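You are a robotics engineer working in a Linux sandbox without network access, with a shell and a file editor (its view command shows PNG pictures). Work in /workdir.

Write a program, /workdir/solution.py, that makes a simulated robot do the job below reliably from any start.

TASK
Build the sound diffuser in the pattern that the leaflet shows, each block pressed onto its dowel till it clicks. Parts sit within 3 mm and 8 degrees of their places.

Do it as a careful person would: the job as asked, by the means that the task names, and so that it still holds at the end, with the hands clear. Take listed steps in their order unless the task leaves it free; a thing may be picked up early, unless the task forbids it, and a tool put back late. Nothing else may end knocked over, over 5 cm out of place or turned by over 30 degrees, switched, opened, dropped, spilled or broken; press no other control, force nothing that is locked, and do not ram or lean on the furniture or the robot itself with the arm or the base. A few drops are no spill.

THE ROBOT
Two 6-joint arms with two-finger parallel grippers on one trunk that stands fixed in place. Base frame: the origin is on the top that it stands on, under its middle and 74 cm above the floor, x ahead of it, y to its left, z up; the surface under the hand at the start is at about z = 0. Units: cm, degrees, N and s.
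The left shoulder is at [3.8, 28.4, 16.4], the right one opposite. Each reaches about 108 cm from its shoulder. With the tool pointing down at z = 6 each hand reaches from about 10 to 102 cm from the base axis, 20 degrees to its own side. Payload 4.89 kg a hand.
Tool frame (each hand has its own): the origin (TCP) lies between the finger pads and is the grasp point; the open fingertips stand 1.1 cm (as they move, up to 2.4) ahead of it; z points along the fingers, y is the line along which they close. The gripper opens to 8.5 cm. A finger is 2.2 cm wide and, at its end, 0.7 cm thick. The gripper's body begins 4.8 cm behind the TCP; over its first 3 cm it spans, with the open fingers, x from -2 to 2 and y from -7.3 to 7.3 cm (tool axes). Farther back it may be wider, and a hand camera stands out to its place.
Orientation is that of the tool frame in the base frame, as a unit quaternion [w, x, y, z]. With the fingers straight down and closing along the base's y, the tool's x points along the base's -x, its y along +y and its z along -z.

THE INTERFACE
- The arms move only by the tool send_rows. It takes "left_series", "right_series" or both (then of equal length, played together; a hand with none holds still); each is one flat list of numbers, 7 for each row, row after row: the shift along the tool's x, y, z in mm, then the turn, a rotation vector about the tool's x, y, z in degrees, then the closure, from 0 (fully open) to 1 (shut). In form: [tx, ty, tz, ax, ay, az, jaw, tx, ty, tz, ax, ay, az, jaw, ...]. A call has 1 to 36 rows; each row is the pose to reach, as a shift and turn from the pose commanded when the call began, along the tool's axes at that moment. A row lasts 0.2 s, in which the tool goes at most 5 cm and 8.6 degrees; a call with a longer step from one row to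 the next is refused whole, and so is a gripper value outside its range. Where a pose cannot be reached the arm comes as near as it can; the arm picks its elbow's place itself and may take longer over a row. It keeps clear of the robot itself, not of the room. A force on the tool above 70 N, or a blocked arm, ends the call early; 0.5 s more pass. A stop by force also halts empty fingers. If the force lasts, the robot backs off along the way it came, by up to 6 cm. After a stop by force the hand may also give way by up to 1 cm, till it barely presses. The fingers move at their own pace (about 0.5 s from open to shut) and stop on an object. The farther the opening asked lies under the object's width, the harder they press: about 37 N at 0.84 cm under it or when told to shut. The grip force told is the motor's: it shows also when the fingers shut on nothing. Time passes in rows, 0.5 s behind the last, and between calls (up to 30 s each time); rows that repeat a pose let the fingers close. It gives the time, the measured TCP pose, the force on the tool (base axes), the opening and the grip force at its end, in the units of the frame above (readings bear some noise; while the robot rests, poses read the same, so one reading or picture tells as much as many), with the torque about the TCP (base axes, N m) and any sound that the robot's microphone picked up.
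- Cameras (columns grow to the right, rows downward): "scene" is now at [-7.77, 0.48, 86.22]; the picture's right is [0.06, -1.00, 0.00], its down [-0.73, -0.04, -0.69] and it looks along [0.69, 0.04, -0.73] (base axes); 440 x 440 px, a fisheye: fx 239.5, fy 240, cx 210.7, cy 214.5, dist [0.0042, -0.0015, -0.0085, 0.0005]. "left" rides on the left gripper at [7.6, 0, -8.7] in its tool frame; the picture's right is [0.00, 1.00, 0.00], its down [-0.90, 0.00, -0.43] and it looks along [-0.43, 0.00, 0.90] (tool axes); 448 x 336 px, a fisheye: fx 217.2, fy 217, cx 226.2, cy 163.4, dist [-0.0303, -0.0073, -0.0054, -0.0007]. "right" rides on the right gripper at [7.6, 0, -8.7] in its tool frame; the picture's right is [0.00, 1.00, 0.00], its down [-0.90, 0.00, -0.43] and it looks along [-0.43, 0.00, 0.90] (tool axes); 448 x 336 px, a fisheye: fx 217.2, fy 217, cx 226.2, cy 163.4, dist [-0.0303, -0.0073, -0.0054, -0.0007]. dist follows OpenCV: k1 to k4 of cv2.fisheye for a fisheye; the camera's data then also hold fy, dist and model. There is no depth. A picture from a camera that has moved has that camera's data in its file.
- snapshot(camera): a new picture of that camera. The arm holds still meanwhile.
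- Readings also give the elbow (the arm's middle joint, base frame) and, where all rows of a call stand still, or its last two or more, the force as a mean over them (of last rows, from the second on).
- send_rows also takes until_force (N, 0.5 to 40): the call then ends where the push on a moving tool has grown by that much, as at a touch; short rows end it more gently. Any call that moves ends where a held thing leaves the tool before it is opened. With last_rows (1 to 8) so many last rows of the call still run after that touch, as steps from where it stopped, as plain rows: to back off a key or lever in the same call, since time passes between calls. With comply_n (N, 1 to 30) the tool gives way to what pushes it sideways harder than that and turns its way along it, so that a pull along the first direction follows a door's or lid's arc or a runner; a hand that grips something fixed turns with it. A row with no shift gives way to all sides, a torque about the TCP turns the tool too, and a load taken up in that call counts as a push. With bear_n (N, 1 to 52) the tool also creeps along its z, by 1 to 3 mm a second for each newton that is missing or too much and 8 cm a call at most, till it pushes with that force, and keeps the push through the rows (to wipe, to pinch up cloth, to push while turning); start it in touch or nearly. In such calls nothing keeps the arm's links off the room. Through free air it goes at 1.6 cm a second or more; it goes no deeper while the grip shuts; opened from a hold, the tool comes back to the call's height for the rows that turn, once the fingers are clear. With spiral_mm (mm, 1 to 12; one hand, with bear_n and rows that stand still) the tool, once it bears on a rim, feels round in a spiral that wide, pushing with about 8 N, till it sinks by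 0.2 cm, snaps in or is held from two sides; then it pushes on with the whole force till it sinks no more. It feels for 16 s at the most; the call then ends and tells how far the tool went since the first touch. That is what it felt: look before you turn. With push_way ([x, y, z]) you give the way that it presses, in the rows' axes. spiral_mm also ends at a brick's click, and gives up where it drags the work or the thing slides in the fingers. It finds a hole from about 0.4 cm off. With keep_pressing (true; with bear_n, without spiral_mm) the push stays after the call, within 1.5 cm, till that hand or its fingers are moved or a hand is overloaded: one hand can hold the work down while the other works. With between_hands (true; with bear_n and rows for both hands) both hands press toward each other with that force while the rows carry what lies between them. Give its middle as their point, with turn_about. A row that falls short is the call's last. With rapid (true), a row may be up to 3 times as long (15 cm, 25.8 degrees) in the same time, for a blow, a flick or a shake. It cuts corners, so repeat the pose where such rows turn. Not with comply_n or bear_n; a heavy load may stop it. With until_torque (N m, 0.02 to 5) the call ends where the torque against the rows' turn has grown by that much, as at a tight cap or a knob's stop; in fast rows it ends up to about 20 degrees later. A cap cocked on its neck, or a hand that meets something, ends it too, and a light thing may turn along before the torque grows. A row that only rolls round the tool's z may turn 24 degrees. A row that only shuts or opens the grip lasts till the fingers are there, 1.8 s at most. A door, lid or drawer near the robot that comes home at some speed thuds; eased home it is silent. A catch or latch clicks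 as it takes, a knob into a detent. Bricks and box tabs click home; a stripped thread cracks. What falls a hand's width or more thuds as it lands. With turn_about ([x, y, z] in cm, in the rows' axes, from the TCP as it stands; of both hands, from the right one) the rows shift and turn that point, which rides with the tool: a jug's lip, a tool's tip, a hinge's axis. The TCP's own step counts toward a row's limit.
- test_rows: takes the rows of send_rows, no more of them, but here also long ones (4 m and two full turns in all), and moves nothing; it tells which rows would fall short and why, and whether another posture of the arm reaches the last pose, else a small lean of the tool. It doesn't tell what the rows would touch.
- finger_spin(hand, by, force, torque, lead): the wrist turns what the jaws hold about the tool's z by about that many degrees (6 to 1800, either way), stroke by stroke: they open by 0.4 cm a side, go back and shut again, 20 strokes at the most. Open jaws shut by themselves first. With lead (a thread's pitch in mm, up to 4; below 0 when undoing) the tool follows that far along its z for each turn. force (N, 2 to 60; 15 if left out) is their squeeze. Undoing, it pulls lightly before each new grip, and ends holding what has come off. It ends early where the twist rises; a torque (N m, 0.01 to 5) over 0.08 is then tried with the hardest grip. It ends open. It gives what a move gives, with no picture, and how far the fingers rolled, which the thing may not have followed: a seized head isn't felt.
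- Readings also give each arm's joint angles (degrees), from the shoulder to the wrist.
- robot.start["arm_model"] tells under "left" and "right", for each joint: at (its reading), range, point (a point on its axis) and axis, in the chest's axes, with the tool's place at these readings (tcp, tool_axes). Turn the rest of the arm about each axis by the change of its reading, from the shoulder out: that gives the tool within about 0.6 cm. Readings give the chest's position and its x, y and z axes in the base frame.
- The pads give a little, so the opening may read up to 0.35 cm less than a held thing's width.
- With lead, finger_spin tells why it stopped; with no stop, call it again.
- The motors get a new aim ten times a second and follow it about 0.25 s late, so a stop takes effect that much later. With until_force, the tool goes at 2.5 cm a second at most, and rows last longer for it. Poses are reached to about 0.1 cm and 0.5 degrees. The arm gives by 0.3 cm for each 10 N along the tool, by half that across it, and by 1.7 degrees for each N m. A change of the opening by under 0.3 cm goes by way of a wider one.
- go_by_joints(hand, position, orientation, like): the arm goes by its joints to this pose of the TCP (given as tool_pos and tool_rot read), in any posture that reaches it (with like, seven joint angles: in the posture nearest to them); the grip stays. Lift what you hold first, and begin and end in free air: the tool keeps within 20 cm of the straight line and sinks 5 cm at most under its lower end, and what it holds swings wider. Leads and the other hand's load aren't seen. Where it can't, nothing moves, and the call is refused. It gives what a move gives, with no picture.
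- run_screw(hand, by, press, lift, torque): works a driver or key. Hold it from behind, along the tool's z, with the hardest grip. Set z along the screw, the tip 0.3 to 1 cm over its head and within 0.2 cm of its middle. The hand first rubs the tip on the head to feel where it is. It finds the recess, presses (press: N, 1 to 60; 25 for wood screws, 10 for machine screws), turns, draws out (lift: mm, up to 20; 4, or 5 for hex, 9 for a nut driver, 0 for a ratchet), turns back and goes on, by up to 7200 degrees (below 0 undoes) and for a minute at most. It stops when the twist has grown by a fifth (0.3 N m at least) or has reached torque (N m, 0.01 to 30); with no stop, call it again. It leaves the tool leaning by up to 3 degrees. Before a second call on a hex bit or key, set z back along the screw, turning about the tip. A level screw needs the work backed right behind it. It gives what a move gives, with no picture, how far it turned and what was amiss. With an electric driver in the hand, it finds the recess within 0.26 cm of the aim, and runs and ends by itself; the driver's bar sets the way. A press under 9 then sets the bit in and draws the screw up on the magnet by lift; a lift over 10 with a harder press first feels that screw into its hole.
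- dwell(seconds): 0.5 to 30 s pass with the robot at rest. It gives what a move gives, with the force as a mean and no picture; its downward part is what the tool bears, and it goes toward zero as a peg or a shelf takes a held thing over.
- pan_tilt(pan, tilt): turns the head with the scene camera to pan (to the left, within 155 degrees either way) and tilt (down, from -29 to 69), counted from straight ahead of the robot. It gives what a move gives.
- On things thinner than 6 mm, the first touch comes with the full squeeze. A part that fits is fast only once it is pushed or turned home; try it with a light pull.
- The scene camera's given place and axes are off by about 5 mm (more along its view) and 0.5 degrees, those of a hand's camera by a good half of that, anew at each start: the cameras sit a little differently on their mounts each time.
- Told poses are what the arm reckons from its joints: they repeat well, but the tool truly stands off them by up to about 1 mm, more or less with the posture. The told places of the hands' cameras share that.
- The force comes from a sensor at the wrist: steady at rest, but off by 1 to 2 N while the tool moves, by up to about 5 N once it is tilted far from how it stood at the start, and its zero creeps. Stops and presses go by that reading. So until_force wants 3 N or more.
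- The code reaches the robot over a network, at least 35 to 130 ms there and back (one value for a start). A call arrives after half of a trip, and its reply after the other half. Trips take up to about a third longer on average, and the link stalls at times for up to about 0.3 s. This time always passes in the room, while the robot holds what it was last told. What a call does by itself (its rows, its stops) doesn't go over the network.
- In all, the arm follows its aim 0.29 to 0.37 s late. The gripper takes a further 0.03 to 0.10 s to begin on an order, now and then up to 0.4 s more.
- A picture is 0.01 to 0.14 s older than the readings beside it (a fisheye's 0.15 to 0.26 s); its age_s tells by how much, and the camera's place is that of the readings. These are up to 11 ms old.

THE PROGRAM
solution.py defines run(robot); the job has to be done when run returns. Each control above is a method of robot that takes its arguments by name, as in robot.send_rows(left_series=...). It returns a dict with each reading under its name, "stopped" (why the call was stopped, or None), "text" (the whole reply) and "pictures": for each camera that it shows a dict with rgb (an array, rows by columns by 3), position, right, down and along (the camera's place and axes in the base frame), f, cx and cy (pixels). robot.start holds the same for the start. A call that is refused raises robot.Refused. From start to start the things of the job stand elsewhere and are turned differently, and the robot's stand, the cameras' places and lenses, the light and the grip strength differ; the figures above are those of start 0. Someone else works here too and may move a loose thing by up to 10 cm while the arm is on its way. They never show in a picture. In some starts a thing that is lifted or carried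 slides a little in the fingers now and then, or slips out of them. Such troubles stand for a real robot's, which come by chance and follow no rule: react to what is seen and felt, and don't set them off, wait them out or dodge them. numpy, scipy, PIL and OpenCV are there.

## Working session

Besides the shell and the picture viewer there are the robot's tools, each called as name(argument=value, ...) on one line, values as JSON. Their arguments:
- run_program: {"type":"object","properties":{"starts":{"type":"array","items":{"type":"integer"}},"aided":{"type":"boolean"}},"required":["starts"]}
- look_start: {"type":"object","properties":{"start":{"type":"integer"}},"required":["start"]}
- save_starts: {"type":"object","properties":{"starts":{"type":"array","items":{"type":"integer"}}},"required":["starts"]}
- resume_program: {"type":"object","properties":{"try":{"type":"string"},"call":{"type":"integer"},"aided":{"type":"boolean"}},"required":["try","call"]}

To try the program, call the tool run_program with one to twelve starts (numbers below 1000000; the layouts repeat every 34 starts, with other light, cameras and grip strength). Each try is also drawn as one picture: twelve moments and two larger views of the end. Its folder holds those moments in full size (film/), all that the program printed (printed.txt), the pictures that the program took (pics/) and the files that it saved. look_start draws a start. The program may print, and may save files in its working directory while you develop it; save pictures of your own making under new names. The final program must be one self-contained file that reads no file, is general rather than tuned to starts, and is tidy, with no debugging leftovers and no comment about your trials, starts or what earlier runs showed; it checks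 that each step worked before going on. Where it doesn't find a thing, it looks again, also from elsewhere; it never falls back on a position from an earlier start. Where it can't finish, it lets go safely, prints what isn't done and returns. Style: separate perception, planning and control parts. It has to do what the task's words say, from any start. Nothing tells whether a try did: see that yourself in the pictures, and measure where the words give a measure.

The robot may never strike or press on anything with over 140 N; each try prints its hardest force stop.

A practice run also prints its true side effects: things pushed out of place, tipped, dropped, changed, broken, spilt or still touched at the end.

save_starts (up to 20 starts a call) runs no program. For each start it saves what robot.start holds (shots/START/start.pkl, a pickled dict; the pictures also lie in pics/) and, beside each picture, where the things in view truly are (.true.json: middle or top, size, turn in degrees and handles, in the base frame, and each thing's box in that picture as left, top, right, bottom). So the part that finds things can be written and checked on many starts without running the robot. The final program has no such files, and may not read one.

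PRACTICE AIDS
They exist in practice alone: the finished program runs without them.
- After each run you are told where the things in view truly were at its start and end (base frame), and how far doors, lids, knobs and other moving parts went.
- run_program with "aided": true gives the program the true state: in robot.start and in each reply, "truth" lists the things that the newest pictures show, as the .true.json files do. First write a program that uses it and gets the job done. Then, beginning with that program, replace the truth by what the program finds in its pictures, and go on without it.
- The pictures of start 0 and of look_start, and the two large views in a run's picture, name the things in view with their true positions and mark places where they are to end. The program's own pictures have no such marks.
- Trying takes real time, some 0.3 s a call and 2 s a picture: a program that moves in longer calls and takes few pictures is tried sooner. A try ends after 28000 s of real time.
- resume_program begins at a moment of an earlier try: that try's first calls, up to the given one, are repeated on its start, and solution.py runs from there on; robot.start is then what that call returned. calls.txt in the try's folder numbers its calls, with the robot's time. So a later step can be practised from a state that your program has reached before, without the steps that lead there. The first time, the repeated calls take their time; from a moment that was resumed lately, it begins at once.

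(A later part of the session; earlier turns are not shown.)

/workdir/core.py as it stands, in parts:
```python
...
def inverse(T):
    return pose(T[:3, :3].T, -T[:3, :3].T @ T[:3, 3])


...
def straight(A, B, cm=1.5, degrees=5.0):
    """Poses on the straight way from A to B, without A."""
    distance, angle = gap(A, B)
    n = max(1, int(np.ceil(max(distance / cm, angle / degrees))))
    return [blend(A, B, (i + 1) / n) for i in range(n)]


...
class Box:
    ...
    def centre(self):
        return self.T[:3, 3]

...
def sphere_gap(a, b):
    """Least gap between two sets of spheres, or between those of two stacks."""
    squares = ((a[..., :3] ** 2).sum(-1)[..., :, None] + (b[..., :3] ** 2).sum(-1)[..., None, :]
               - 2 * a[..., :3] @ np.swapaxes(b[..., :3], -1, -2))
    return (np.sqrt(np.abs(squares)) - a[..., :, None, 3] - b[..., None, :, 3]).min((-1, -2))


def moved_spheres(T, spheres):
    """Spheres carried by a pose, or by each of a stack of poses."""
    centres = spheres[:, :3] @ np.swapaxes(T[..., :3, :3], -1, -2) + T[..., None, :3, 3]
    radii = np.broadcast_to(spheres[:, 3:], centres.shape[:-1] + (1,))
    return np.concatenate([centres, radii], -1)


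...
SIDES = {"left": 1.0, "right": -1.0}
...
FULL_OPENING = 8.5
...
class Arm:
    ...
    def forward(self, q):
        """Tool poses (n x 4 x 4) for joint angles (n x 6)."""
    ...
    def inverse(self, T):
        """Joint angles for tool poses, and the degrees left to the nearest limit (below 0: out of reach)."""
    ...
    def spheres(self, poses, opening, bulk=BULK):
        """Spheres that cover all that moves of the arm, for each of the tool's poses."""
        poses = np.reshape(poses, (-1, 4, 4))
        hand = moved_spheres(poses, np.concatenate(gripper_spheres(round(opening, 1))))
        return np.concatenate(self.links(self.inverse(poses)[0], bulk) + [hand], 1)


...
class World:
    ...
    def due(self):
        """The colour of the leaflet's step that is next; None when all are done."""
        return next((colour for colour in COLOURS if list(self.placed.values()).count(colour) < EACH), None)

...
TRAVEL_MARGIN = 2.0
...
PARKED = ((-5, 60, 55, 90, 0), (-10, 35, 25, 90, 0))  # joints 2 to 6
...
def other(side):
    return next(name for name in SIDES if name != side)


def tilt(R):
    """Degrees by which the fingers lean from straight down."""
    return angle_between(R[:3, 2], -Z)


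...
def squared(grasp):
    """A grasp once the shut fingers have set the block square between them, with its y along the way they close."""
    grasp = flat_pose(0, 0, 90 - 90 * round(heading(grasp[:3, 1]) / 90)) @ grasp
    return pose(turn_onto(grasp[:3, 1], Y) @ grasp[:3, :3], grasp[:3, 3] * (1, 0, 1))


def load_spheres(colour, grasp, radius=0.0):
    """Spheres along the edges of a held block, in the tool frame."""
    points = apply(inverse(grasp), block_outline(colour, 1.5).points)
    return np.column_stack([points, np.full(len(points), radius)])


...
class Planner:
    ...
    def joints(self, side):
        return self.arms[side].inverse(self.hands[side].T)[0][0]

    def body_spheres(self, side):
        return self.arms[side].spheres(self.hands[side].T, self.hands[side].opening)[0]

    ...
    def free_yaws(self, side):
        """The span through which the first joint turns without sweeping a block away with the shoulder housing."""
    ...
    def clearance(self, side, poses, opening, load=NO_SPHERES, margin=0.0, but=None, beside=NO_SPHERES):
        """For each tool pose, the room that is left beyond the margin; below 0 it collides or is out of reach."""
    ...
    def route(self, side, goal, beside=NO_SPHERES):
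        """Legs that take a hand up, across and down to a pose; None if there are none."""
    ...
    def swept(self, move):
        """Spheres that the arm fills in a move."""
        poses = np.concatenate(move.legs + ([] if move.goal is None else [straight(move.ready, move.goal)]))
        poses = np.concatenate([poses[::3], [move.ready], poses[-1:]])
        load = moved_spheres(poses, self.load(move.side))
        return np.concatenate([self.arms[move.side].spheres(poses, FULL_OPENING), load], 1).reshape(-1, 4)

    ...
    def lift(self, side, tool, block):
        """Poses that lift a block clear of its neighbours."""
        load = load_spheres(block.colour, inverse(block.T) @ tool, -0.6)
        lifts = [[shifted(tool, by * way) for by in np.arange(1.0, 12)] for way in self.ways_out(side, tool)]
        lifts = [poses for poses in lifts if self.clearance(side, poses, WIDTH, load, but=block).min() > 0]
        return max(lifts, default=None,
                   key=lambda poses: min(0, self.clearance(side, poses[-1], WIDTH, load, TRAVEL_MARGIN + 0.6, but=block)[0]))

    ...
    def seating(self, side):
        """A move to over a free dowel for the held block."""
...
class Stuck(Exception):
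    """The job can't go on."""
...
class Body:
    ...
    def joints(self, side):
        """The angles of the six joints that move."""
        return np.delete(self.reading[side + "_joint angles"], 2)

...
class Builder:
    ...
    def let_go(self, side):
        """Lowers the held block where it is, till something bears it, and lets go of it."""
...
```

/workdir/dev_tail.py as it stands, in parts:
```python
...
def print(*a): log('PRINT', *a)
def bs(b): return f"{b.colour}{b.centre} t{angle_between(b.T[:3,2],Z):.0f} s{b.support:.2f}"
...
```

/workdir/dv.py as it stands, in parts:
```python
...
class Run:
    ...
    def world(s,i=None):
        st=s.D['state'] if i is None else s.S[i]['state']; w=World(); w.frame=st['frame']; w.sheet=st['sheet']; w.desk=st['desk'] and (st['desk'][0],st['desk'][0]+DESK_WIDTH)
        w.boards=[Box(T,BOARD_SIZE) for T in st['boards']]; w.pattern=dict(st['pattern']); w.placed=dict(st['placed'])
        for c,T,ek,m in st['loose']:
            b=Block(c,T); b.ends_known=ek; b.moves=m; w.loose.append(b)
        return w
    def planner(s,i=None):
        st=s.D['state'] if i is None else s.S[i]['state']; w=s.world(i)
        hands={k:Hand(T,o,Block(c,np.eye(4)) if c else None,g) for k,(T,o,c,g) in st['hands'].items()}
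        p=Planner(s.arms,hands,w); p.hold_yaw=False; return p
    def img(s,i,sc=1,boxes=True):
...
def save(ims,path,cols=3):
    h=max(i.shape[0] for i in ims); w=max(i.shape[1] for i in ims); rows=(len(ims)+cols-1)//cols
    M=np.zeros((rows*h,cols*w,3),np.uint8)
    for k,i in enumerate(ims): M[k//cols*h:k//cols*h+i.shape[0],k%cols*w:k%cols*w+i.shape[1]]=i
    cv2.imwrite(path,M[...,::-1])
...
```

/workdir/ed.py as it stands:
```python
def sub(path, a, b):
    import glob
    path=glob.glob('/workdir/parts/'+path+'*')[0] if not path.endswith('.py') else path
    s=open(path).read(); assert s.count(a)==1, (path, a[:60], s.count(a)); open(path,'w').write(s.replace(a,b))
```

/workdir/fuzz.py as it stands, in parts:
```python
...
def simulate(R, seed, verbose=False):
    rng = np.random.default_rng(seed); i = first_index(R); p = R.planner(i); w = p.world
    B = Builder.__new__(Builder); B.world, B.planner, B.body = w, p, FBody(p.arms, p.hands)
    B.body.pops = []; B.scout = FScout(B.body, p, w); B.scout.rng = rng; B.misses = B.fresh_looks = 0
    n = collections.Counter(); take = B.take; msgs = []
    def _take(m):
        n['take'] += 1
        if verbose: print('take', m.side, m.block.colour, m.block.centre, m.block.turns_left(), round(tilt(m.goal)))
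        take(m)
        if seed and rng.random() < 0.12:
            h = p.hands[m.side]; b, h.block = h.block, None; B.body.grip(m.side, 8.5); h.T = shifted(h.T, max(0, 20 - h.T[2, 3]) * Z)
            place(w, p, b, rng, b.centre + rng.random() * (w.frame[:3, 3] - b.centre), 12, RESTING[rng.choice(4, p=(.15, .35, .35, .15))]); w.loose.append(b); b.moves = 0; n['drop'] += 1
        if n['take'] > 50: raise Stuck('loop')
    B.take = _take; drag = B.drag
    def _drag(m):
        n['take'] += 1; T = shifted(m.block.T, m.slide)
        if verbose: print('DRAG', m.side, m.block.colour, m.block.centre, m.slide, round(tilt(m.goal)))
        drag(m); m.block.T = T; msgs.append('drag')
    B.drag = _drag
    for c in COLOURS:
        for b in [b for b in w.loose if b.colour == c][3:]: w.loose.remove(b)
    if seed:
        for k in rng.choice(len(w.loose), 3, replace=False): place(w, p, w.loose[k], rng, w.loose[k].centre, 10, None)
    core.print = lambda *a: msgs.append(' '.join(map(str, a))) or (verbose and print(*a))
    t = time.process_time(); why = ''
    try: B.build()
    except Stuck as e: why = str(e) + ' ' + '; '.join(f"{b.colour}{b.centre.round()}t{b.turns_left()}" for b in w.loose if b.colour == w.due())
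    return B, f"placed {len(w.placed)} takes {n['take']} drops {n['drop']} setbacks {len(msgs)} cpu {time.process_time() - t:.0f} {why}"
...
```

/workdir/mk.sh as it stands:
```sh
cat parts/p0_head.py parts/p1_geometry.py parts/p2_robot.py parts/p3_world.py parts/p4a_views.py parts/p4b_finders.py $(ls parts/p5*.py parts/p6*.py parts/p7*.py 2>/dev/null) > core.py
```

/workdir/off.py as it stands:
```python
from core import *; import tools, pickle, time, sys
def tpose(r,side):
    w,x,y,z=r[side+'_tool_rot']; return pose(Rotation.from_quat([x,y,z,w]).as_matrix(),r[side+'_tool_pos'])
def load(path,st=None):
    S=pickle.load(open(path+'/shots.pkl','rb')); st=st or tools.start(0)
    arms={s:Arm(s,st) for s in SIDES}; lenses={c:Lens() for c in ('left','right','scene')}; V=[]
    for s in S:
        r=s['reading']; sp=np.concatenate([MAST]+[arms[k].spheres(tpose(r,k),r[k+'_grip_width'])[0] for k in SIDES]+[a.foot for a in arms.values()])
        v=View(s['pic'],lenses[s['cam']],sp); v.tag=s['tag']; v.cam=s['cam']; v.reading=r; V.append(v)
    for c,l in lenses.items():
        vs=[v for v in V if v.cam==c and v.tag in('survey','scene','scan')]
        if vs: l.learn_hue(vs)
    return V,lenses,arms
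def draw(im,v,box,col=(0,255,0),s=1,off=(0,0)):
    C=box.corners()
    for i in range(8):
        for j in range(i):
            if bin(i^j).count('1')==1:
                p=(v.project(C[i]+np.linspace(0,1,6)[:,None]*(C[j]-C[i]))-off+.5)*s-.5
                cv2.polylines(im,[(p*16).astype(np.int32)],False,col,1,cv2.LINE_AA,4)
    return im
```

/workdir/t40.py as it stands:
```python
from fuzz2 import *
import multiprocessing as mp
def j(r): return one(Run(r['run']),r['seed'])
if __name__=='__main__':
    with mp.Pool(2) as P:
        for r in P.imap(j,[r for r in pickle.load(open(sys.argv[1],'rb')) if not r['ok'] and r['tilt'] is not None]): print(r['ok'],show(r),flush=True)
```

```bash
cd /workdir; cat parts/p5_planning* | tail -n +331
```

```text
            usable = (shut > margin) & (self.failed(tools) < 2)
            costs, tools, shut = costs[usable], tools[usable], shut[usable]
            for narrowness, opening in ((0, 7.4), (0.3, 6.4), (0.8, 5.6)) if len(tools) else ():
                room = self.clearance(side, tools, opening, but=block)
                total = costs + narrowness + np.maximum(1.2 - room, 0) + np.maximum(0.6 - shut, 0)
                trials += [(cost, side, T, opening) for cost, T, r in zip(total, tools, room) if r > margin]
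        routes = 0
        for _, side, T, opening in sorted(trials, key=lambda trial: trial[0]):
            ready = self.free_pose(side, [backed(T, by) for by in (7, 10, 13, 17)], FULL_OPENING)
            lift = (ready is not None and self.clearance(side, straight(ready, T), opening, but=block).min() > margin
                    and self.lift(side, T, block))
            if lift:
                legs, routes = self.route(side, ready), routes + 1
                if legs or routes == 6:
                    return legs and Move(side, legs, T, opening, block, lift)
        return None

    def pick_askew(self, block):
        """A move to take a tilted block as if two of its sides were plumb; the fingers square it as they shut."""
        here, pinch = block.T, top_of(block) - 2 * Z
        for normal in here[:3, :2].T:
            if 0.08 < abs(normal[2]) < 0.45:
                block.T = pose(turn_onto(normal, normal * (1, 1, 0)), pinch) @ shifted(here, -pinch)
                move, block.T = self.advance(block) or self.pick(block, "shift"), here
                if move:
                    return move
        return None

    def later_cost(self, side, block, grasp, purpose):
        """What a grasp costs when the block is put down again; None if it doesn't serve the purpose."""
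        if purpose == "seat":
            return tilt(grasp) / 10 if self.seatings(side, block.colour, grasp) else None
        for R in RESTING:
            gain = block.turns_left() - Block(block.colour, pose(R)).turns_left()
            if gain >= (purpose == "turn") and tilt(R @ grasp[:3, :3]) <= MOST_TILT and clears_floor(block, R, grasp):
                return (tilt(R @ grasp[:3, :3]) / 60) ** 2 - gain
        return None

    def lift(self, side, tool, block):
        """Poses that lift a block clear of its neighbours."""
        load = load_spheres(block.colour, inverse(block.T) @ tool, -0.6)
        lifts = [[shifted(tool, by * way) for by in np.arange(1.0, 12)] for way in self.ways_out(side, tool)]
        lifts = [poses for poses in lifts if self.clearance(side, poses, WIDTH, load, but=block).min() > 0]
        return max(lifts, default=None,
                   key=lambda poses: min(0, self.clearance(side, poses[-1], WIDTH, load, TRAVEL_MARGIN + 0.6, but=block)[0]))

    def slides(self, block):
        """Ways in which a block can slide without meeting a step, the shortest first; one on a board's edge may go either way."""
        world = self.world
        outline = apply(block.T, block_outline(block.colour, 1.5).points)
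        things = world.screens(block) + world.frame_boxes() + world.leaflet_boxes() + world.keep_out()
        feet = self.fixtures()
        raised = block.centre[2] > np.linalg.norm(top_of(block) - block.centre) + 0.3
        for slide in (length * way for length in (8, 12, 16) for way in compass(16)):
            path = outline + np.linspace(0, 1, 9)[:, None, None] * slide
            over = world.board_edge(path) < 0.3
            room = np.min([box.distance(path).min(1) for box in things]
                          + [(np.linalg.norm(path[..., None, :] - feet[:, :3], axis=-1) - feet[:, 3]).min((1, 2))], axis=0)
            onto_board = raised and over[0].any() and over[-1].all() and (over >= over[0]).all()
            onto_desk = not over[0].all() and not over[-1].any() and (over <= over[0]).all()
            if ((onto_board or onto_desk) and room.min() > min(0.5, room[0] - 0.1)
                    and world.on_desk(path[-1], 1).all() and 8 < (block.centre + slide)[0] < 64):
                yield slide

    def is_free_after(self, block, slide, more_drags):
        """Whether a block can be grasped after a slide, or else be dragged on to where it can."""
        here, block.T = block.T, shifted(block.T, slide)
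        block.T = self.world.laid_flat(block)
        move, block.T = self.drag(block, more_drags - 1) if more_drags else self.pick(block, "shift"), here
        return move is not None

    def drag(self, block, more_drags=0):
        """A move to slide a low block, under the shut fingertips, towards where it can be grasped."""
        top = top_of(block)
        if top[2] > 7 or self.drags >= MOST_DRAGS:
            return None
        turns = [turn(axis, lean) @ turn(Z, roll) @ DOWN for lean in (0, 15, 30, 42, 54) for axis in compass(12 if lean else 1)
                 for roll in range(0, 360, 45)]
        for slide in itertools.islice(self.slides(block), 12 if more_drags else None):
            touch = top - 0.9 * unit(slide) + 0.6 * Z  # behind the middle, or the block would tip over
            tools = np.array([pose(R, touch - R @ lowest_tip(R)) for R in turns])
            trials = [(cost + (tilt(T) / 45) ** 2 + max(0, 1.5 - room), side, T) for side in SIDES for cost, T, room in zip(
                self.effort(side, tools), tools, self.clearance(side, tools, 0, but=block)) if room > GRASP_MARGIN]
            if not trials or not all(self.is_free_after(block, share * slide, more_drags) for share in ((1,) if more_drags else (1, 0.7))):
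                continue
            for _, side, T in sorted(trials, key=lambda trial: trial[0])[:30]:
                end = shifted(T, slide)
                ready = self.free_pose(side, [backed(T, by) for by in (7, 10, 13, 17)], FULL_OPENING)
                path = [*straight(T if ready is None else ready, T), *straight(T, end), *straight(end, backed(end, 7))]
                legs = ready is not None and self.clearance(side, path, 0, but=block).min() > GRASP_MARGIN and self.route(side, ready)
                if legs:
                    return Move(side, legs, T, 0, block, slide=slide)
        return None

    def hindrances(self, blocks):
        """Loose blocks that may keep the arms from these, the likeliest first."""
        def nearness(block):
            to_base = min(np.hypot(*(block.centre - arm.base)[:2]) for arm in self.arms.values())
            tall = block.corners()[:, 2].max() > 7
            return min(*(np.linalg.norm(block.centre - target.centre) for target in blocks if target is not block),
                       self.world.frame_boxes()[0].distance(block.centre) + 2, to_base - 10 if tall else 99)

        return sorted((block for block in self.world.loose if blocks and nearness(block) < 16), key=nearness)

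    def advance(self, block, tight=False):
        """A move that brings a block of the due colour nearer to its dowel, if only to a roomier spot."""
        return (self.pick(block, "turn" if block.turns_left() else "seat", tight)
                or (block.moves < 2 and (tight or not block.turns_left()) and self.pick(block, "shift", tight)))

    def frees(self, blocks, due):
        """A move that could take a due block if these blocks were gone."""
        loose, self.world.loose = self.world.loose, [block for block in self.world.loose if block not in blocks]
        freed = next(filter(None, (self.advance(block, tight=True) for block in due if block not in blocks)), None)
        self.world.loose = loose
        return freed

    def picks(self):
        """Tries at a next move, the best first: off the frame, the colour that is due, then what is in its way."""
        world, self.wanted = self.world, NO_SPHERES
        due = sorted((block for block in world.loose if block.colour == world.due()), key=Block.turns_left)
        for block in world.loose:
            outline = apply(block.T, block_outline(block.colour, 1.1).points)
            if world.frame_boxes()[0].distance(outline * (1, 1, 0)).min() < 0.3:
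                yield (block in due and self.advance(block)) or self.pick(block, "shift") or self.pick(block, "shift", True)
        yield from (self.advance(block) for block in due)
        hindrances = [block for block in self.hindrances(due) if block.moves < MOST_MOVES]
        yield from (self.advance(block, tight=True) for block in due)
        for count in (1, 2, 3, len(hindrances)):
            for group in itertools.combinations(hindrances[:len(hindrances) if count > 3 else 8 - count], count):
                freed = self.frees(group, due)
                if freed:
                    spheres = self.swept(freed)
                    self.wanted = spheres[spheres[:, 2] - spheres[:, 3] < TRAVEL_HEIGHT - 2]
                    yield from (self.pick(block, "shift", tight) for tight in (False, True) for block in group)
        out_of_grasp = [block for block in due if not self.pick(block, "shift", True)]
        yield from (self.pick_askew(block) for block in out_of_grasp)
        yield from (self.drag(block) for block in out_of_grasp)
        yield from (self.pick(block, "shift", True) for block in due + hindrances if block.moves < (MOST_MOVES if block in due else 1))
        yield from (self.drag(block, 1) for block in out_of_grasp)

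    def next_pick(self):
        return next(filter(None, self.picks()), None)

    # ---- putting down

    def seatings(self, side, colour, grasp):
        """(cost, cell, tool pose) for each way to press a block home that is held so."""
        if tilt(grasp) > 20:
            return []
        world = self.world
        cells = [cell for cell in world.free_cells(colour) for _ in range(4)]
        tools = np.array([world.frame @ seat(cell, colour) @ flat_pose(0, 0, 90 * k) @ grasp for k, cell in enumerate(cells)])
        if not cells:
            return []
        room = np.min([self.clearance(side, [shifted(T, by * Z) for T in tools], opening)
                       for opening, by in ((WIDTH, 0), (RELEASE_OPENING, 0), (RELEASE_OPENING, 3), (WIDTH, 7))], axis=0)
        eyes = tools[:, :2, :3] @ CAMERA_AT + tools[:, :2, 3]
        to_base = np.min([np.linalg.norm(tools[:, :2, 3] - arm.base[:2], axis=1) for arm in self.arms.values()], axis=0)
        costs = (self.effort(side, tools) + 0.06 * np.linalg.norm(eyes - world.frame[:2, 3], axis=1)
                 + np.maximum(1.0 - room, 0) + 0.5 * np.maximum(27 - to_base, 0))
        return sorted((trial for trial, r in zip(zip(costs, cells, tools), room) if r > 0.2), key=lambda trial: trial[0])

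    def seating(self, side):
        """A move to over a free dowel for the held block."""
        hand, world = self.hands[side], self.world
        colour = hand.block.colour
        tallest = max([DOWEL_TOP - PLATE_TOP] + [HEIGHTS[placed] for placed in world.placed.values()])
        for _, cell, T in self.seatings(side, colour, hand.grasp)[:6]:
            column = apply(T, self.load(side)[:, :3])[None] + np.arange(0, 12, 2.0)[:, None, None] * Z
            if any(block.distance(column).min() < 0.3 for block in world.loose) or BRACKET.distance(column).min() < -0.1:
                continue
            ready = self.free_pose(side, [shifted(T, (tallest + by) * Z) for by in (2.5, 5.5, 9, 13)], WIDTH, self.load(side))
            legs = ready is not None and self.route(side, ready)
            if legs:
                return Move(side, legs, T, cell=cell)
        return None

    def descent(self, move):
        """Tool poses from over a cell to just over its dowel, each as far from the neighbours as can be."""
        world = self.world
        across = np.linspace(-1, 1, 7)
        footprint = apply(world.frame, grid(across, across, [0]) * WIDTH / 2 + (*PITCH * cell_offset(move.cell), 0))
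        shifts = 0.3 * grid(across, across, [0]) @ world.frame[:3, :3].T
        neighbours = [(round(box.corners()[:, 2].max(), 1), box.distance(shifts[:, None] + footprint + box.centre[2] * Z).min(1))
                      for box in world.placed_boxes() + [BRACKET]]
        stops = []
        for level in sorted({top for top, gaps in neighbours if gaps.min() < 0.7}, reverse=True):
            least = np.min([gaps for top, gaps in neighbours if top >= level], axis=0)
            best = shifts[(least - 0.1 * np.linalg.norm(shifts, axis=1)).argmax()]
            stops += [best + (level + 0.8) * Z, best + (level - 0.5) * Z]
        return [shifted(move.goal, stop - PLATE_TOP * Z) for stop in (*stops, (DOWEL_TOP + 0.4) * Z)]

    def pressing(self, box):
        """A move to press with the shut fingertips on a block that sits on its dowel."""
        tools = np.array([box.T @ flat_pose(0, 0, roll, box.half[2] + tip_lead(0) + 0.7) @ pose(DOWN) for roll in range(0, 360, 45)])
        trials = [(cost - room, side, T) for side in SIDES
                  for cost, T, room in zip(self.effort(side, tools), tools, self.clearance(side, tools, 0)) if room > 0]
        for _, side, T in sorted(trials, key=lambda trial: trial[0]):
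            ready = self.free_pose(side, [backed(T, by) for by in (7, 10, 13, 17)], FULL_OPENING)
            legs = ready is not None and self.clearance(side, straight(ready, T), 0).min() > 0 and self.route(side, ready)
            if legs:
                return Move(side, legs, T)
        return None

    def free_spots(self, colour, near, radius):
        """(cost, point) of flat places with room for a block and the hand, out of the way of the blocks that are due."""
        world = self.world
        spots = grid(np.arange(16, 59, 2.5), np.arange(world.desk[0] + 10, world.desk[1] - 11, 2.5), [0])
        edge = world.board_edge(spots)
        spots[edge < 0, 2] = BOARD_SIZE[2]
        boxes = world.loose + world.frame_boxes() + world.leaflet_boxes()
        room = np.min([box.distance(spots + 3 * Z) for box in boxes], axis=0) - radius
        to_base = np.min([np.linalg.norm(spots[:, :2] - arm.base[:2], axis=1) for arm in self.arms.values()], axis=0)
        costs = (0.4 * np.maximum(7 - room, 0) + 0.3 * np.maximum(11 - world.frame_boxes()[0].distance(spots), 0)
                 + 0.3 * np.maximum(32 - to_base, 0) + 0.025 * np.linalg.norm(spots[:, :2] - near[:2], axis=1))
        for block in world.loose:
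            if block.colour == world.due() != colour:
                costs += 0.25 * np.maximum(20 - block.distance(spots), 0)
        if len(self.wanted):
            apart = np.linalg.norm(spots[:, None, :2] - self.wanted[:, :2], axis=-1) - self.wanted[:, 3]
            costs += 3 * (apart.min(1) < radius + 1)
        usable = (np.abs(edge) > radius + 0.8) & (room > 1.5) & (to_base > 26)
        chosen = []
        for cost, spot in sorted(zip(costs[usable], spots[usable]), key=lambda pair: pair[0]):
            if len(chosen) < 20 and all(np.linalg.norm(spot - taken) > 4.5 for _, taken in chosen):
                chosen.append((cost, spot))
        return chosen

    def set_down(self, side):
        """A move to over a free spot, where the held block comes to rest as near to upright as the grasp lets it."""
        hand = self.hands[side]
        for R in (*RESTING, DOWN @ hand.grasp[:3, :3].T):
            if tilt(R @ hand.grasp[:3, :3]) > MOST_TILT + 10:
                continue
            extent = np.abs(R) @ hand.block.half
            rise = max(extent[2], tip_lead(WIDTH) + 0.35 - R[2] @ hand.grasp[:3, 3])
            options = [(cost, pose(turn(Z, yaw) @ R, spot + rise * Z) @ hand.grasp)
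                       for cost, spot in self.free_spots(hand.block.colour, hand.T[:3, 3], np.hypot(*extent[:2]))
                       for yaw in range(0, 360, 30)]
            if not options:
                continue
            costs, tools = (np.array(column) for column in zip(*options))
            room = np.min([self.clearance(side, [backed(T, by) for T in tools], opening)
                           for opening, by in ((WIDTH, 0), (7.0, 0), (7.0, 4), (7.0, 9))], axis=0)
            onward = self.clearance(side, tools @ inverse(hand.grasp) @ onward_grasp(hand.block.colour, R), 7.4)
            costs += self.effort(side, tools) + np.maximum(1.5 - room, 0) + 3 * np.clip(1.2 - onward, 0, 1)
            for i in [i for i in np.argsort(costs) if room[i] > GRASP_MARGIN][:12]:
                ready = self.free_pose(side, [shifted(tools[i], by * Z) for by in (3, 6, 10, 14)], WIDTH, self.load(side))
                legs = ready is not None and self.route(side, ready)
                if legs:
                    return Move(side, legs, tools[i])
        return None
```

```bash
cd /workdir; kill -- -$(cat /tmp/bash_jobs.1000/ecda8d672383/pid); cat runs/035_start163/printed.txt | tail -20; ls runs/035_start163; ls runs | awk -F'start' '{n=$2%34; if (n==27) print}'; cat > t50.py <<'E'
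from fuzz import *
R = Run('035_start163')
orig = core.untangle; cnt=[0]
def unt(body, planner, side):
    cnt[0]+=1
    print('UNTANGLE', side, {s: planner.joints(s).round() for s in SIDES}, {s: planner.hands[s].T[:3,3].round(1) for s in SIDES}, 'free', {s: planner.free_yaws(s) for s in SIDES}, flush=True)
    print('  loose', [(b.colour, b.centre.round(1)) for b in planner.world.loose], 'frame', planner.world.frame[:3,3])
    orig(body, planner, side)
    print('  after', {s: planner.joints(s).round() for s in SIDES}, flush=True)
    if cnt[0] > 3: raise Stuck('deadlock')
core.untangle = unt
print(simulate(R, 0, True)[1])
E
timeout 400 python3 t50.py 2>&1 | tail -50
```

```text
calls.txt
dev.pkl
film
film.png
log.txt
pics
printed.txt
solution.py
018_start27
023_start61
029_start95
032_start129
035_start163
039_start605
take left cream [30.31 17.36  2.6 ] 0 0
take left cream [28.22 42.9   2.08] 0 23
take left cream [46.05 -3.12  1.5 ] 0 0
take left orange [52.49 36.6   3.85] 0 0
take right orange [ 50.13 -16.12   2.75] 0 0
take right orange [ 55.77 -51.68   2.25] 1 32
take right orange [ 51.   -53.5    2.75] 0 0
take right blue [ 34.25 -45.77   5.1 ] 0 0
take left blue [40.24 38.06  5.1 ] 0 0
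take left blue [48.3  20.38  5.1 ] 0 0
take right black [ 43.22 -25.92   6.35] 0 0
take right black [ 23.59 -42.37   6.35] 0 15
take right black [13.72 30.63  2.25] 1 32
UNTANGLE left {'left': array([-15.,  -5.,  60.,  55.,  90.,   0.]), 'right': array([  64.,   52.,   44.,   70.,   69., -143.])} {'left': array([46.6, 39. , 57. ]), 'right': array([17.8, 32.3, 14.3])} free {'left': (np.float64(-170.0), np.float64(170.0)), 'right': (np.float64(-170.0), np.float64(170.0))}
  loose [] frame [29.94 -4.08  0.  ]
  after {'left': array([-15.,  -5.,  60.,  55.,  90.,   0.]), 'right': array([  64.,   52.,   44.,   70.,   69., -143.])}
Trying again: the left arm can't make way
UNTANGLE left {'left': array([-15.,  -5.,  60.,  55.,  90.,   0.]), 'right': array([  64.,   52.,   44.,   70.,   69., -143.])} {'left': array([46.6, 39. , 57. ]), 'right': array([17.8, 32.3, 14.3])} free {'left': (np.float64(-170.0), np.float64(170.0)), 'right': (np.float64(-170.0), np.float64(170.0))}
  loose [] frame [29.94 -4.08  0.  ]
  after {'left': array([-15.,  -5.,  60.,  55.,  90.,   0.]), 'right': array([  64.,   52.,   44.,   70.,   69., -143.])}
Trying again: the left arm can't make way
UNTANGLE left {'left': array([-15.,  -5.,  60.,  55.,  90.,   0.]), 'right': array([  64.,   52.,   44.,   70.,   69., -143.])} {'left': array([46.6, 39. , 57. ]), 'right': array([17.8, 32.3, 14.3])} free {'left': (np.float64(-170.0), np.float64(170.0)), 'right': (np.float64(-170.0), np.float64(170.0))}
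  loose [] frame [29.94 -4.08  0.  ]
  after {'left': array([-15.,  -5.,  60.,  55.,  90.,   0.]), 'right': array([  64.,   52.,   44.,   70.,   69., -143.])}
Trying again: the left arm can't make way
UNTANGLE left {'left': array([-15.,  -5.,  60.,  55.,  90.,   0.]), 'right': array([  64.,   52.,   44.,   70.,   69., -143.])} {'left': array([46.6, 39. , 57. ]), 'right': array([17.8, 32.3, 14.3])} free {'left': (np.float64(-170.0), np.float64(170.0)), 'right': (np.float64(-170.0), np.float64(170.0))}
  loose [] frame [29.94 -4.08  0.  ]
  after {'left': array([-15.,  -5.,  60.,  55.,  90.,   0.]), 'right': array([  64.,   52.,   44.,   70.,   69., -143.])}
placed 11 takes 13 drops 0 setbacks 3 cpu 176 deadlock 
```

```bash
cd /workdir; cat > t51.py <<'E'
from fuzz import *
R = Run('035_start163')
class Done(Exception): pass
omw = core.make_way
def mw(body, planner, move):
    ok = omw(body, planner, move)
    if not ok:
        pickle.dump((planner.hands['left'].T, planner.hands['right'].T), open('dl.pkl','wb'))
        idle = other(move.side); bs = planner.body_spheres(idle)
        print('goal', move.goal[:3,3], tilt(move.goal))
        for leg in move.legs:
            print('leg', len(leg))
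            for T in leg[::2]:
                s = planner.arms[move.side].spheres(T, FULL_OPENING)[0]
                d = np.linalg.norm(s[:,None,:3]-bs[None,:,:3],axis=-1)-s[:,None,3]-bs[None,:,3]
                i,j = np.unravel_index(d.argmin(), d.shape)
                print('  ', T[:3,3].round(1), planner.arms[move.side].inverse(T)[0][0].round(), 'gap', d.min().round(1), s[i].round(1), bs[j].round(1))
        need = planner.swept(move); arm = planner.arms[idle]
        for yaw in np.arange(-75, 91, 15):
            for shape in PARKED:
                T = arm.forward(np.array([(yaw,*shape)]))[0]
                print(yaw, shape, 'gap', sphere_gap(arm.spheres(T, FULL_OPENING)[0], need).round(1), 'now', sphere_gap(arm.spheres(T, FULL_OPENING)[0], planner.body_spheres(move.side)).round(1), 'clear', planner.clearance(idle, T, 8.5, margin=TRAVEL_MARGIN).round(1), 'route', bool(planner.route(idle, T, beside=planner.body_spheres(move.side))))
        raise Done
    return ok
core.make_way = mw
try: print(simulate(R, 0, False)[1])
except Done: pass
E
timeout 500 python3 t51.py 2>&1 | tail -70
```

```text
goal [48.2  20.18  4.4 ] 32.000000000151395
leg 3
   [17.8 32.3 15.6] [  64.   52.   42.   69.   69. -143.] gap -1.3 [15.2 36.2 15.4  0.4] [ 8.4 33.2 16.4  8.4]
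   [17.8 32.3 18.3] [  64.   51.   38.   65.   69. -143.] gap -1.2 [15.2 36.2 18.1  0.4] [ 8.4 33.2 16.4  8.4]
leg 21
   [19.5 32.2 18.4] [  63.   51.   40.   67.   69. -140.] gap 0.6 [17.1 36.4 18.1  0.4] [ 8.4 33.2 16.4  8.4]
   [22.8 32.  18.6] [  60.   49.   43.   71.   68. -134.] gap 4.3 [22.6 27.2 18.4  0.4] [ 9.7 28.2 16.4  8.4]
   [26.  31.5 18.7] [  57.   47.   47.   76.   67. -129.] gap 6.9 [25.2 26.8 18.5  0.4] [ 9.7 28.2 16.4  8.4]
   [29.2 30.8 18.8] [  54.   45.   51.   80.   66. -123.] gap 9.5 [27.8 26.3 18.6  0.4] [ 9.7 28.2 16.4  8.4]
   [32.3 29.9 18.9] [  52.   43.   55.   85.   65. -117.] gap 10.6 [44.4 27.  42.   5.3] [47.1 34.3 56.3  0.4]
   [35.3 28.7 18.9] [  49.   41.   58.   89.   63. -112.] gap 11.8 [46.8 24.2 42.   5.3] [47.1 34.3 56.3  0.4]
   [38.2 27.4 18.9] [  46.   39.   62.   94.   62. -106.] gap 13.9 [49.  21.2 41.9  5.3] [47.1 34.3 56.3  0.4]
   [40.9 25.8 18.8] [  44.   37.   66.   99.   61. -100.] gap 16.5 [51.  18.  41.7  5.3] [47.1 34.3 56.3  0.4]
   [43.5 24.1 18.7] [ 41.  36.  71. 104.  60. -95.] gap 19.4 [52.6 14.8 41.4  5.3] [47.1 34.3 56.3  0.4]
   [46.  22.2 18.5] [ 38.  34.  75. 109.  59. -89.] gap 22.6 [54.  11.5 41.   5.3] [47.8 34.5 56.3  0.4]
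   [48.2 20.2 18.3] [ 35.  32.  79. 115.  58. -84.] gap 25.9 [55.1  8.2 40.5  5.3] [47.8 34.5 56.3  0.4]
leg 8
   [48.2 20.2 16.9] [ 35.  33.  80. 116.  58. -84.] gap 26.5 [43.7 18.7 16.7  0.4] [ 9.7 28.2 16.4  8.4]
   [48.2 20.2 14.2] [ 35.  35.  82. 120.  58. -84.] gap 26.6 [43.7 18.7 14.   0.4] [ 9.7 28.2 16.4  8.4]
   [48.2 20.2 11.5] [ 35.  36.  83. 123.  58. -84.] gap 26.8 [43.5 15.7 15.1  0.8] [ 9.7 28.2 16.4  8.4]
   [48.2 20.2  8.8] [ 35.  38.  85. 126.  58. -84.] gap 27.0 [43.5 15.7 12.4  0.8] [ 9.7 28.2 16.4  8.4]
-75 (-5, 60, 55, 90, 0) gap -8.6 now -8.6 clear [3.] route False
-75 (-10, 35, 25, 90, 0) gap -8.5 now -8.4 clear [3.] route False
-60 (-5, 60, 55, 90, 0) gap -8.2 now -8.1 clear [3.] route False
-60 (-10, 35, 25, 90, 0) gap -8.2 now -8.1 clear [3.] route False
-45 (-5, 60, 55, 90, 0) gap -7.7 now -6.1 clear [3.] route False
-45 (-10, 35, 25, 90, 0) gap -7.7 now -6.1 clear [3.] route False
-30 (-5, 60, 55, 90, 0) gap -7.8 now -3.5 clear [3.] route False
-30 (-10, 35, 25, 90, 0) gap -7.8 now -3.5 clear [3.] route False
-15 (-5, 60, 55, 90, 0) gap -7.7 now -1.0 clear [3.] route True
-15 (-10, 35, 25, 90, 0) gap -7.7 now -1.0 clear [3.] route False
0 (-5, 60, 55, 90, 0) gap -6.3 now 1.2 clear [3.] route False
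0 (-10, 35, 25, 90, 0) gap -6.3 now 1.2 clear [3.] route False
15 (-5, 60, 55, 90, 0) gap -3.4 now 2.8 clear [3.] route False
15 (-10, 35, 25, 90, 0) gap -3.4 now 2.8 clear [3.] route False
30 (-5, 60, 55, 90, 0) gap -1.0 now 3.8 clear [3.] route False
30 (-10, 35, 25, 90, 0) gap -1.0 now 3.8 clear [3.] route False
45 (-5, 60, 55, 90, 0) gap 1.0 now 4.8 clear [3.] route False
45 (-10, 35, 25, 90, 0) gap 1.0 now 4.8 clear [3.] route False
60 (-5, 60, 55, 90, 0) gap 2.4 now 5.6 clear [3.] route False
60 (-10, 35, 25, 90, 0) gap 2.4 now 5.6 clear [3.] route False
75 (-5, 60, 55, 90, 0) gap 3.4 now 6.3 clear [-1.2] route False
75 (-10, 35, 25, 90, 0) gap 3.4 now 6.3 clear [3.] route False
90 (-5, 60, 55, 90, 0) gap 4.4 now 6.7 clear [-5.3] route False
90 (-10, 35, 25, 90, 0) gap 4.4 now 6.7 clear [3.] route False
```

```bash
cd /workdir; grep -n "black" runs/035_start163/log.txt | head -30; cat runs/039_start605/printed.txt
```

```text
1:[17 p8] shoulders ['blue[ 34.19 -45.66   5.38] t0 s0.56', 'black[ 23.53 -42.31   6.82] t0 s0.67', 'black[15.76 30.19  6.12] t21 s0.53', 'black[ 35.8  -64.02   5.24] t78 s0.47', 'black[ 24.21 -64.69   4.02] t75 s0.38'] [(np.float64(4.0), np.float64(170.0)), (np.float64(-52.0), np.float64(170.0))]
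14:   black[ 43.22 -25.92   6.35] t0 s0.96
15:   black[ 23.59 -42.37   6.35] t0 s0.94
16:   black[13.72 30.63  2.25] t90 s0.94
145:[630 p76] pick ('right', 'black[ 43.22 -25.92   6.35] t0 s0.96', 7.4, 'tilt', 0, 'pitch', 0) 0.3s
146:[638 p77]   hole black 1 -0.026 t 0
147:[638 p77] tracked black[ 43.24 -25.79   6.35] t0 s0.96 True 8
148:[638 p77] pick ('right', 'black[ 43.24 -25.79   6.35] t0 s0.96', 7.4, 'tilt', 0, 'pitch', 0) 0.3s
149:[649 p78]   held black 0.92 103 [-0.04  0.03 -0.03] [-0.31  0.27 -0.06]
150:[652 p79]   held black 0.98 103 [-0.06  0.03 -0.09] [-0.09 -0.17 -0.  ]
153:[664 p79]   ERR r black [-0.11  0.02  0.1 ] spirals 0 pitch 0
154:[670 p79] PLACED (2, 3) black 10
155:[670 p79] pick ('right', 'black[ 23.59 -42.37   6.35] t0 s0.94', 7.4, 'tilt', 15, 'pitch', 15) 0.2s
156:[674 p80]   hole black 1 0.021 t 0
157:[674 p80] tracked black[ 23.61 -42.37   6.35] t0 s0.94 True 8
158:[674 p80] pick ('right', 'black[ 23.61 -42.37   6.35] t0 s0.94', 7.4, 'tilt', 15, 'pitch', 15) 0.2s
159:[685 p81]   held black 0.97 105 [ 0.05  0.04 -0.14] [-0.24 -0.19  0.02]
160:[692 p82]   held black 0.88 100 [-0.05  0.11 -0.01] [ 0.01  0.04 -0.01]
163:[705 p82]   ERR r black [-0.1   0.04  0.08] spirals 0 pitch 15
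164:[711 p82] PLACED (0, 1) black 11
165:[711 p82] pick ('left', 'black[13.72 30.63  2.25] t90 s0.94', 7.4, 'tilt', 58, 'pitch', 32) 0.1s
167:[724 p83]   hole black 1 0.97 t 90
168:[724 p83] tracked black[13.7  30.62  2.25] t90 s0.94 True 7
169:[724 p83] pick ('right', 'black[13.7  30.62  2.25] t90 s0.94', 7.4, 'tilt', 32, 'pitch', 122) 0.2s
170:[735 p84] tracked black[13.74 30.61  2.25] t90 s0.94 True 8
171:[735 p84] pick ('right', 'black[13.74 30.61  2.25] t90 s0.94', 7.4, 'tilt', 32, 'pitch', 122) 0.2s
172:[747 p85]   held black 1.0 52 [-0.1   0.03  0.1 ] [0.24 0.01 0.1 ]
174:[755 p86]   held black 1.0 72 [ 0.02  0.04 -0.03] [ 0.04 -0.05  0.13]
177:[769 p86] pick ('left', 'black[46.04 21.5   3.35] t90 s0.94', 7.4, 'tilt', 32, 'pitch', 58) 0.2s
178:[778 p87]   hole black 1 -0.016 t 90
Trying again: the left hand didn't arrive: stopped in row 9 (left hand): the held thing left the tool; the commanded pose is now the measured one
The cream block has slipped out of the left hand.
Trying again: the right hand didn't arrive: stopped in row 7 (right hand): the held thing left the tool; the commanded pose is now the measured one
The orange block has slipped out of the right hand.
All twelve blocks have clicked home.
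```

```bash
cd /workdir; cat dv.py | head -60; sed -n 164,185p runs/035_start163/log.txt; grep -n "" runs/039_start605/calls.txt | tail -60 | cut -c1-200
```

```text
from core import *; import tools, pickle, time, sys, glob
from off import tpose, draw
np.set_printoptions(precision=2, suppress=True, linewidth=200)
class Run:
    def __init__(s, name):
        s.path=glob.glob('runs/'+name)[0]; s.D=pickle.load(open(s.path+'/dev.pkl','rb')); s.S=s.D['shots']
        st=tools.start(0); s.arms={k:Arm(k,st) for k in SIDES}
    def view(s,i):
        sh=s.S[i]; r=sh['reading']; pic=dict(sh['pic']); pic['rgb']=cv2.imdecode(sh['png'],1)
        sp=np.concatenate([MAST,BRACKET_SPHERES]+[s.arms[k].spheres(tpose(r,k),r[k+'_grip_width'],(1,0,0,0))[0] for k in SIDES]+[a.foot for a in s.arms.values()])
        if not hasattr(s,'lenses'):
            s.lenses={}
            for c,(e,h) in s.D['state']['lenses'].items():
                l=Lens(); l.error=e; l.hue=h; s.lenses[c]=l
        v=View(pic,s.lenses[sh['cam']],sp); v.cam=sh['cam']; v.reading=r; v.state=sh['state']; v.n=i; return v
    def world(s,i=None):
        st=s.D['state'] if i is None else s.S[i]['state']; w=World(); w.frame=st['frame']; w.sheet=st['sheet']; w.desk=st['desk'] and (st['desk'][0],st['desk'][0]+DESK_WIDTH)
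        w.boards=[Box(T,BOARD_SIZE) for T in st['boards']]; w.pattern=dict(st['pattern']); w.placed=dict(st['placed'])
        for c,T,ek,m in st['loose']:
            b=Block(c,T); b.ends_known=ek; b.moves=m; w.loose.append(b)
        return w
    def planner(s,i=None):
        st=s.D['state'] if i is None else s.S[i]['state']; w=s.world(i)
        hands={k:Hand(T,o,Block(c,np.eye(4)) if c else None,g) for k,(T,o,c,g) in st['hands'].items()}
        p=Planner(s.arms,hands,w); p.hold_yaw=False; return p
    def img(s,i,sc=1,boxes=True):
        v=s.view(i); im=np.ascontiguousarray(cv2.resize(v.rgb.astype(np.uint8),None,fx=sc,fy=sc,interpolation=cv2.INTER_CUBIC))
        if boxes:
            w=s.world(i)
            for b in w.loose+w.placed_boxes()+w.frame_boxes()[:1]:
                if v.sees(b.centre[None]).all() or True:
                    if (b.centre-v.eye)@v.axes[2]>2: draw(im,v,b,(0,255,0),sc)
            for k,(T,o,c,g) in v.state['hands'].items():
                if c: draw(im,v,Box(tpose(v.reading,k)@inverse(g),block_size(c)),(255,0,255),sc)
        cv2.putText(im,f"{i} {v.cam} t={v.reading['t']:.0f}",(4,14),0,0.45,(255,255,0),1); return im
def save(ims,path,cols=3):
    h=max(i.shape[0] for i in ims); w=max(i.shape[1] for i in ims); rows=(len(ims)+cols-1)//cols
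    M=np.zeros((rows*h,cols*w,3),np.uint8)
    for k,i in enumerate(ims): M[k//cols*h:k//cols*h+i.shape[0],k%cols*w:k%cols*w+i.shape[1]]=i
    cv2.imwrite(path,M[...,::-1])
if __name__=='__main__':
    R=Run(sys.argv[1]); save([R.img(int(i),1,sys.argv[2]=='b') for i in sys.argv[3:]],'v/a.png',min(3,len(sys.argv)-3))
[711 p82] PLACED (0, 1) black 11
[711 p82] pick ('left', 'black[13.72 30.63  2.25] t90 s0.94', 7.4, 'tilt', 58, 'pitch', 32) 0.1s
[724 p83] look_at [19.14 32.83  2.25] 19 1 of 1
[724 p83]   hole black 1 0.97 t 90
[724 p83] tracked black[13.7  30.62  2.25] t90 s0.94 True 7
[724 p83] pick ('right', 'black[13.7  30.62  2.25] t90 s0.94', 7.4, 'tilt', 32, 'pitch', 122) 0.2s
[735 p84] tracked black[13.74 30.61  2.25] t90 s0.94 True 8
[735 p84] pick ('right', 'black[13.74 30.61  2.25] t90 s0.94', 7.4, 'tilt', 32, 'pitch', 122) 0.2s
[747 p85]   held black 1.0 52 [-0.1   0.03  0.1 ] [0.24 0.01 0.1 ]
[747 p85] set_down (array([48.21, 20.07,  4.5 ]), 32) 0.2s
[755 p86]   held black 1.0 72 [ 0.02  0.04 -0.03] [ 0.04 -0.05  0.13]
[755 p86] set_down (array([48.15, 17.57,  4.47]), 32) 0.2s
[764 p86]   send r 4 p [48.17, 17.56, 4.51] F [-0.7, 0.0, 2.7] w 4.52  15 (right hand): F by a None
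[769 p86] pick ('left', 'black[46.04 21.5   3.35] t90 s0.94', 7.4, 'tilt', 32, 'pitch', 58) 0.2s
[778 p87]   hole black 1 -0.016 t 90
[778 p87] tracked black[45.81 21.53  3.35] t90 s0.94 True 1
[778 p87] pick ('left', 'black[45.81 21.53  3.35] t90 s0.94', 7.4, 'tilt', 32, 'pitch', 58) 0.1s
[789 p88]   held black 0.97 50 [-0.04 -0.05 -0.13] [0.26 0.16 0.07]
[789 p88] set_down (array([44.1 , 23.09, 10.09]), 58) 0.2s
[795 p89]   held black 0.99 52 [-0.09  0.02 -0.03] [0.   0.07 0.02]
[795 p89] set_down (array([44.12, 23.01, 10.11]), 58) 0.2s
[800 p89]   send l 4 p [44.09, 23.04, 10.02] F [-0.1, -0.1, -0.3] w 4.48  16 (left hand): F by as None
367:367 742.2 s send_rows
368:368 742.3 s snapshot
369:369 747.0 s send_rows
370:370 753.2 s send_rows
371:371 753.3 s snapshot
372:372 755.0 s send_rows
373:373 756.3 s send_rows
374:374 757.4 s send_rows
375:375 761.5 s send_rows
376:376 763.3 s send_rows
377:377 765.4 s send_rows
378:378 765.6 s snapshot
379:379 768.8 s send_rows
380:380 773.3 s send_rows
381:381 773.5 s snapshot
382:382 777.7 s send_rows
383:383 779.0 s send_rows
384:384 783.0 s send_rows
385:385 784.1 s send_rows
386:386 785.3 s send_rows
387:387 787.2 s send_rows
388:388 788.3 s send_rows
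389:389 793.2 s send_rows
390:390 797.2 s send_rows
391:391 797.3 s snapshot
392:392 798.9 s send_rows
393:393 800.0 s send_rows
394:394 804.1 s send_rows
395:395 805.9 s send_rows
396:396 808.0 s send_rows
397:397 808.4 s snapshot
398:398 813.8 s send_rows
399:399 813.9 s snapshot
400:400 815.5 s send_rows
401:401 819.2 s send_rows
402:402 820.3 s send_rows
403:403 821.4 s send_rows
404:404 823.4 s send_rows
405:405 824.5 s send_rows
406:406 828.7 s send_rows
407:407 829.8 s send_rows
408:408 830.0 s snapshot
409:409 831.6 s send_rows
410:410 832.8 s send_rows
411:411 836.9 s send_rows
412:412 838.6 s send_rows
413:413 840.9 s send_rows
414:414 841.0 s snapshot
415:415 845.0 s send_rows
416:416 847.1 s send_rows
417:417 847.3 s snapshot
418:418 848.8 s send_rows
419:419 856.5 s send_rows
420:420 860.8 s send_rows
421:421 861.9 s send_rows
422:422 863.1 s send_rows
423:423 864.9 s send_rows
424:424 866.0 s send_rows
425:425 869.5 s send_rows
426:426 871.3 s send_rows
```

```bash
cd /workdir; cat > t52.py <<'E'
from dv import *
R = Run('035_start163')
for i in range(81, 87):
    r = R.S[i]['reading']; print(i, R.S[i]['cam'], round(r['t']), np.round(r['left_joint angles']), np.round(r['right_joint angles']), np.round(r['right_tool_pos'],1))
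save([R.img(i,1,True) for i in (82,83,84)], 'v/a.png', 3)
E
python3 t52.py
```

```text
81 right 692 [-15.  -5.   0.  60.  55.  90.   0.] [  53.  -12.    0.  118.  110.  104. -110.] [24.2 -5.  25.2]
82 left 724 [  -4.   -1.    0.  131.   85.   91. -100.] [-15.  -5.   0.  60.  55.  90.   0.] [ 46.6 -38.9  57. ]
83 right 735 [30. -5.  0. 60. 55. 90.  0.] [62. 58.  0. 39. 71. 70. 36.] [21.3 33.7  9.3]
84 right 747 [30. -5.  0. 60. 55. 90.  0.] [64. 52.  0. 43. 70. 70. 37.] [17.9 32.4 14.3]
85 right 755 [ 75. -10.   0.  35.  25.  90.  -0.] [ 35.  39.   0.  85. 127.  58.  96.] [48.3 20.2  7.6]
86 left 778 [-21. -15.   0. 150. 140.  59. -80.] [-15.  -5.   0.  60.  55.  90.   0.] [ 46.6 -39.   57. ]
```

View /workdir/v/a.png

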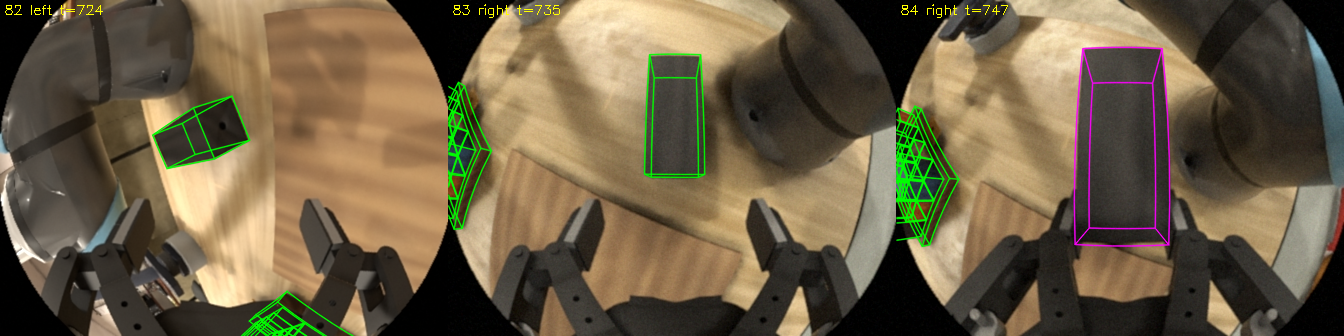

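```bash
cd /workdir; python3 - <<'E'
from ed import sub
sub('p5', '''    def body_spheres(self, side):
        return self.arms[side].spheres(self.hands[side].T, self.hands[side].opening)[0]
''', '''    def body_spheres(self, side):
        hand = self.hands[side]
        return np.concatenate([self.arms[side].spheres(hand.T, hand.opening)[0], moved_spheres(hand.T, self.load(side))])
''')
sub('p5', '''        """Spheres that the arm fills in a move."""
        poses = np.concatenate(move.legs + ([] if move.goal is None else [straight(move.ready, move.goal)]))
        poses = np.concatenate([poses[::3], [move.ready], poses[-1:]])
        load = moved_spheres(poses, self.load(move.side))
        return np.concatenate([self.arms[move.side].spheres(poses, FULL_OPENING), load], 1).reshape(-1, 4)
''', '''        """Spheres that the arm and its load fill in a move."""
        arm = self.arms[move.side]
        poses = np.concatenate(move.legs + ([] if move.goal is None else [straight(move.ready, move.goal)]))
        poses = np.concatenate([poses[::3], [move.ready], poses[-1:]])
        parts = [arm.spheres(poses, FULL_OPENING), moved_spheres(poses, self.load(move.side))]
        if move.lift:
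            lifted, load = np.array(move.lift[::-5]), load_spheres(move.block.colour, inverse(move.block.T) @ move.goal)
            parts += [arm.spheres(lifted, FULL_OPENING), moved_spheres(lifted, load)]
        return np.concatenate([part.reshape(-1, 4) for part in parts])
''')
sub('p7', '''        self.misses = 0  # of the held block at the dowel
''', '''        self.misses = 0  # of the held block at the dowel
        self.deliveries = 0  # tries at getting the held block anywhere
''')
sub('p7', '''        hand.block, hand.grasp, self.misses = block, squared(inverse(block.T) @ move.goal), 0
''', '''        hand.block, hand.grasp = block, squared(inverse(block.T) @ move.goal)
        self.misses = self.deliveries = 0
''')
sub('p7', '''        hand = body.hands[side]
        move = hand.block.colour == world.due() and self.misses < 4 and planner.seating(side)
''', '''        hand = body.hands[side]
        self.deliveries += 1
        if self.deliveries > MOST_DELIVERIES:
            self.let_go(side)
            return
        move = hand.block.colour == world.due() and self.misses < 4 and planner.seating(side)
''')
sub('p7', '''MOST_STEPS = 220
''', '''MOST_STEPS = 220
MOST_DELIVERIES = 14
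''')
E
sed -i 's/B.misses = B.fresh_looks = 0/B.misses = B.fresh_looks = B.deliveries = B.loosened = 0/' fuzz.py; grep -n "misses" fuzz2.py t40.py
sh mk.sh; timeout 500 python3 t50.py 2>&1 | tail -30
```

```text
fuzz2.py:30:    B.scout=FScout(B.body,p,w); B.scout.rng=rng; B.misses=B.fresh_looks=0; ev=[]
take left cream [30.31 17.36  2.6 ] 0 0
take left cream [28.22 42.9   2.08] 0 23
take left cream [46.05 -3.12  1.5 ] 0 0
take left orange [52.49 36.6   3.85] 0 0
take right orange [ 50.13 -16.12   2.75] 0 0
take right orange [ 55.77 -51.68   2.25] 1 32
take right orange [ 51.   -53.5    2.75] 0 0
take right blue [ 34.25 -45.77   5.1 ] 0 0
take left blue [40.24 38.06  5.1 ] 0 0
take left blue [48.3  20.38  5.1 ] 0 0
take right black [ 43.22 -25.92   6.35] 0 0
take right black [ 23.59 -42.37   6.35] 0 15
take right black [13.72 30.63  2.25] 1 32
take left black [46.   21.5   3.35] 1 32
take left black [43.5  24.    6.35] 0 0
placed 12 takes 15 drops 0 setbacks 0 cpu 12 
```

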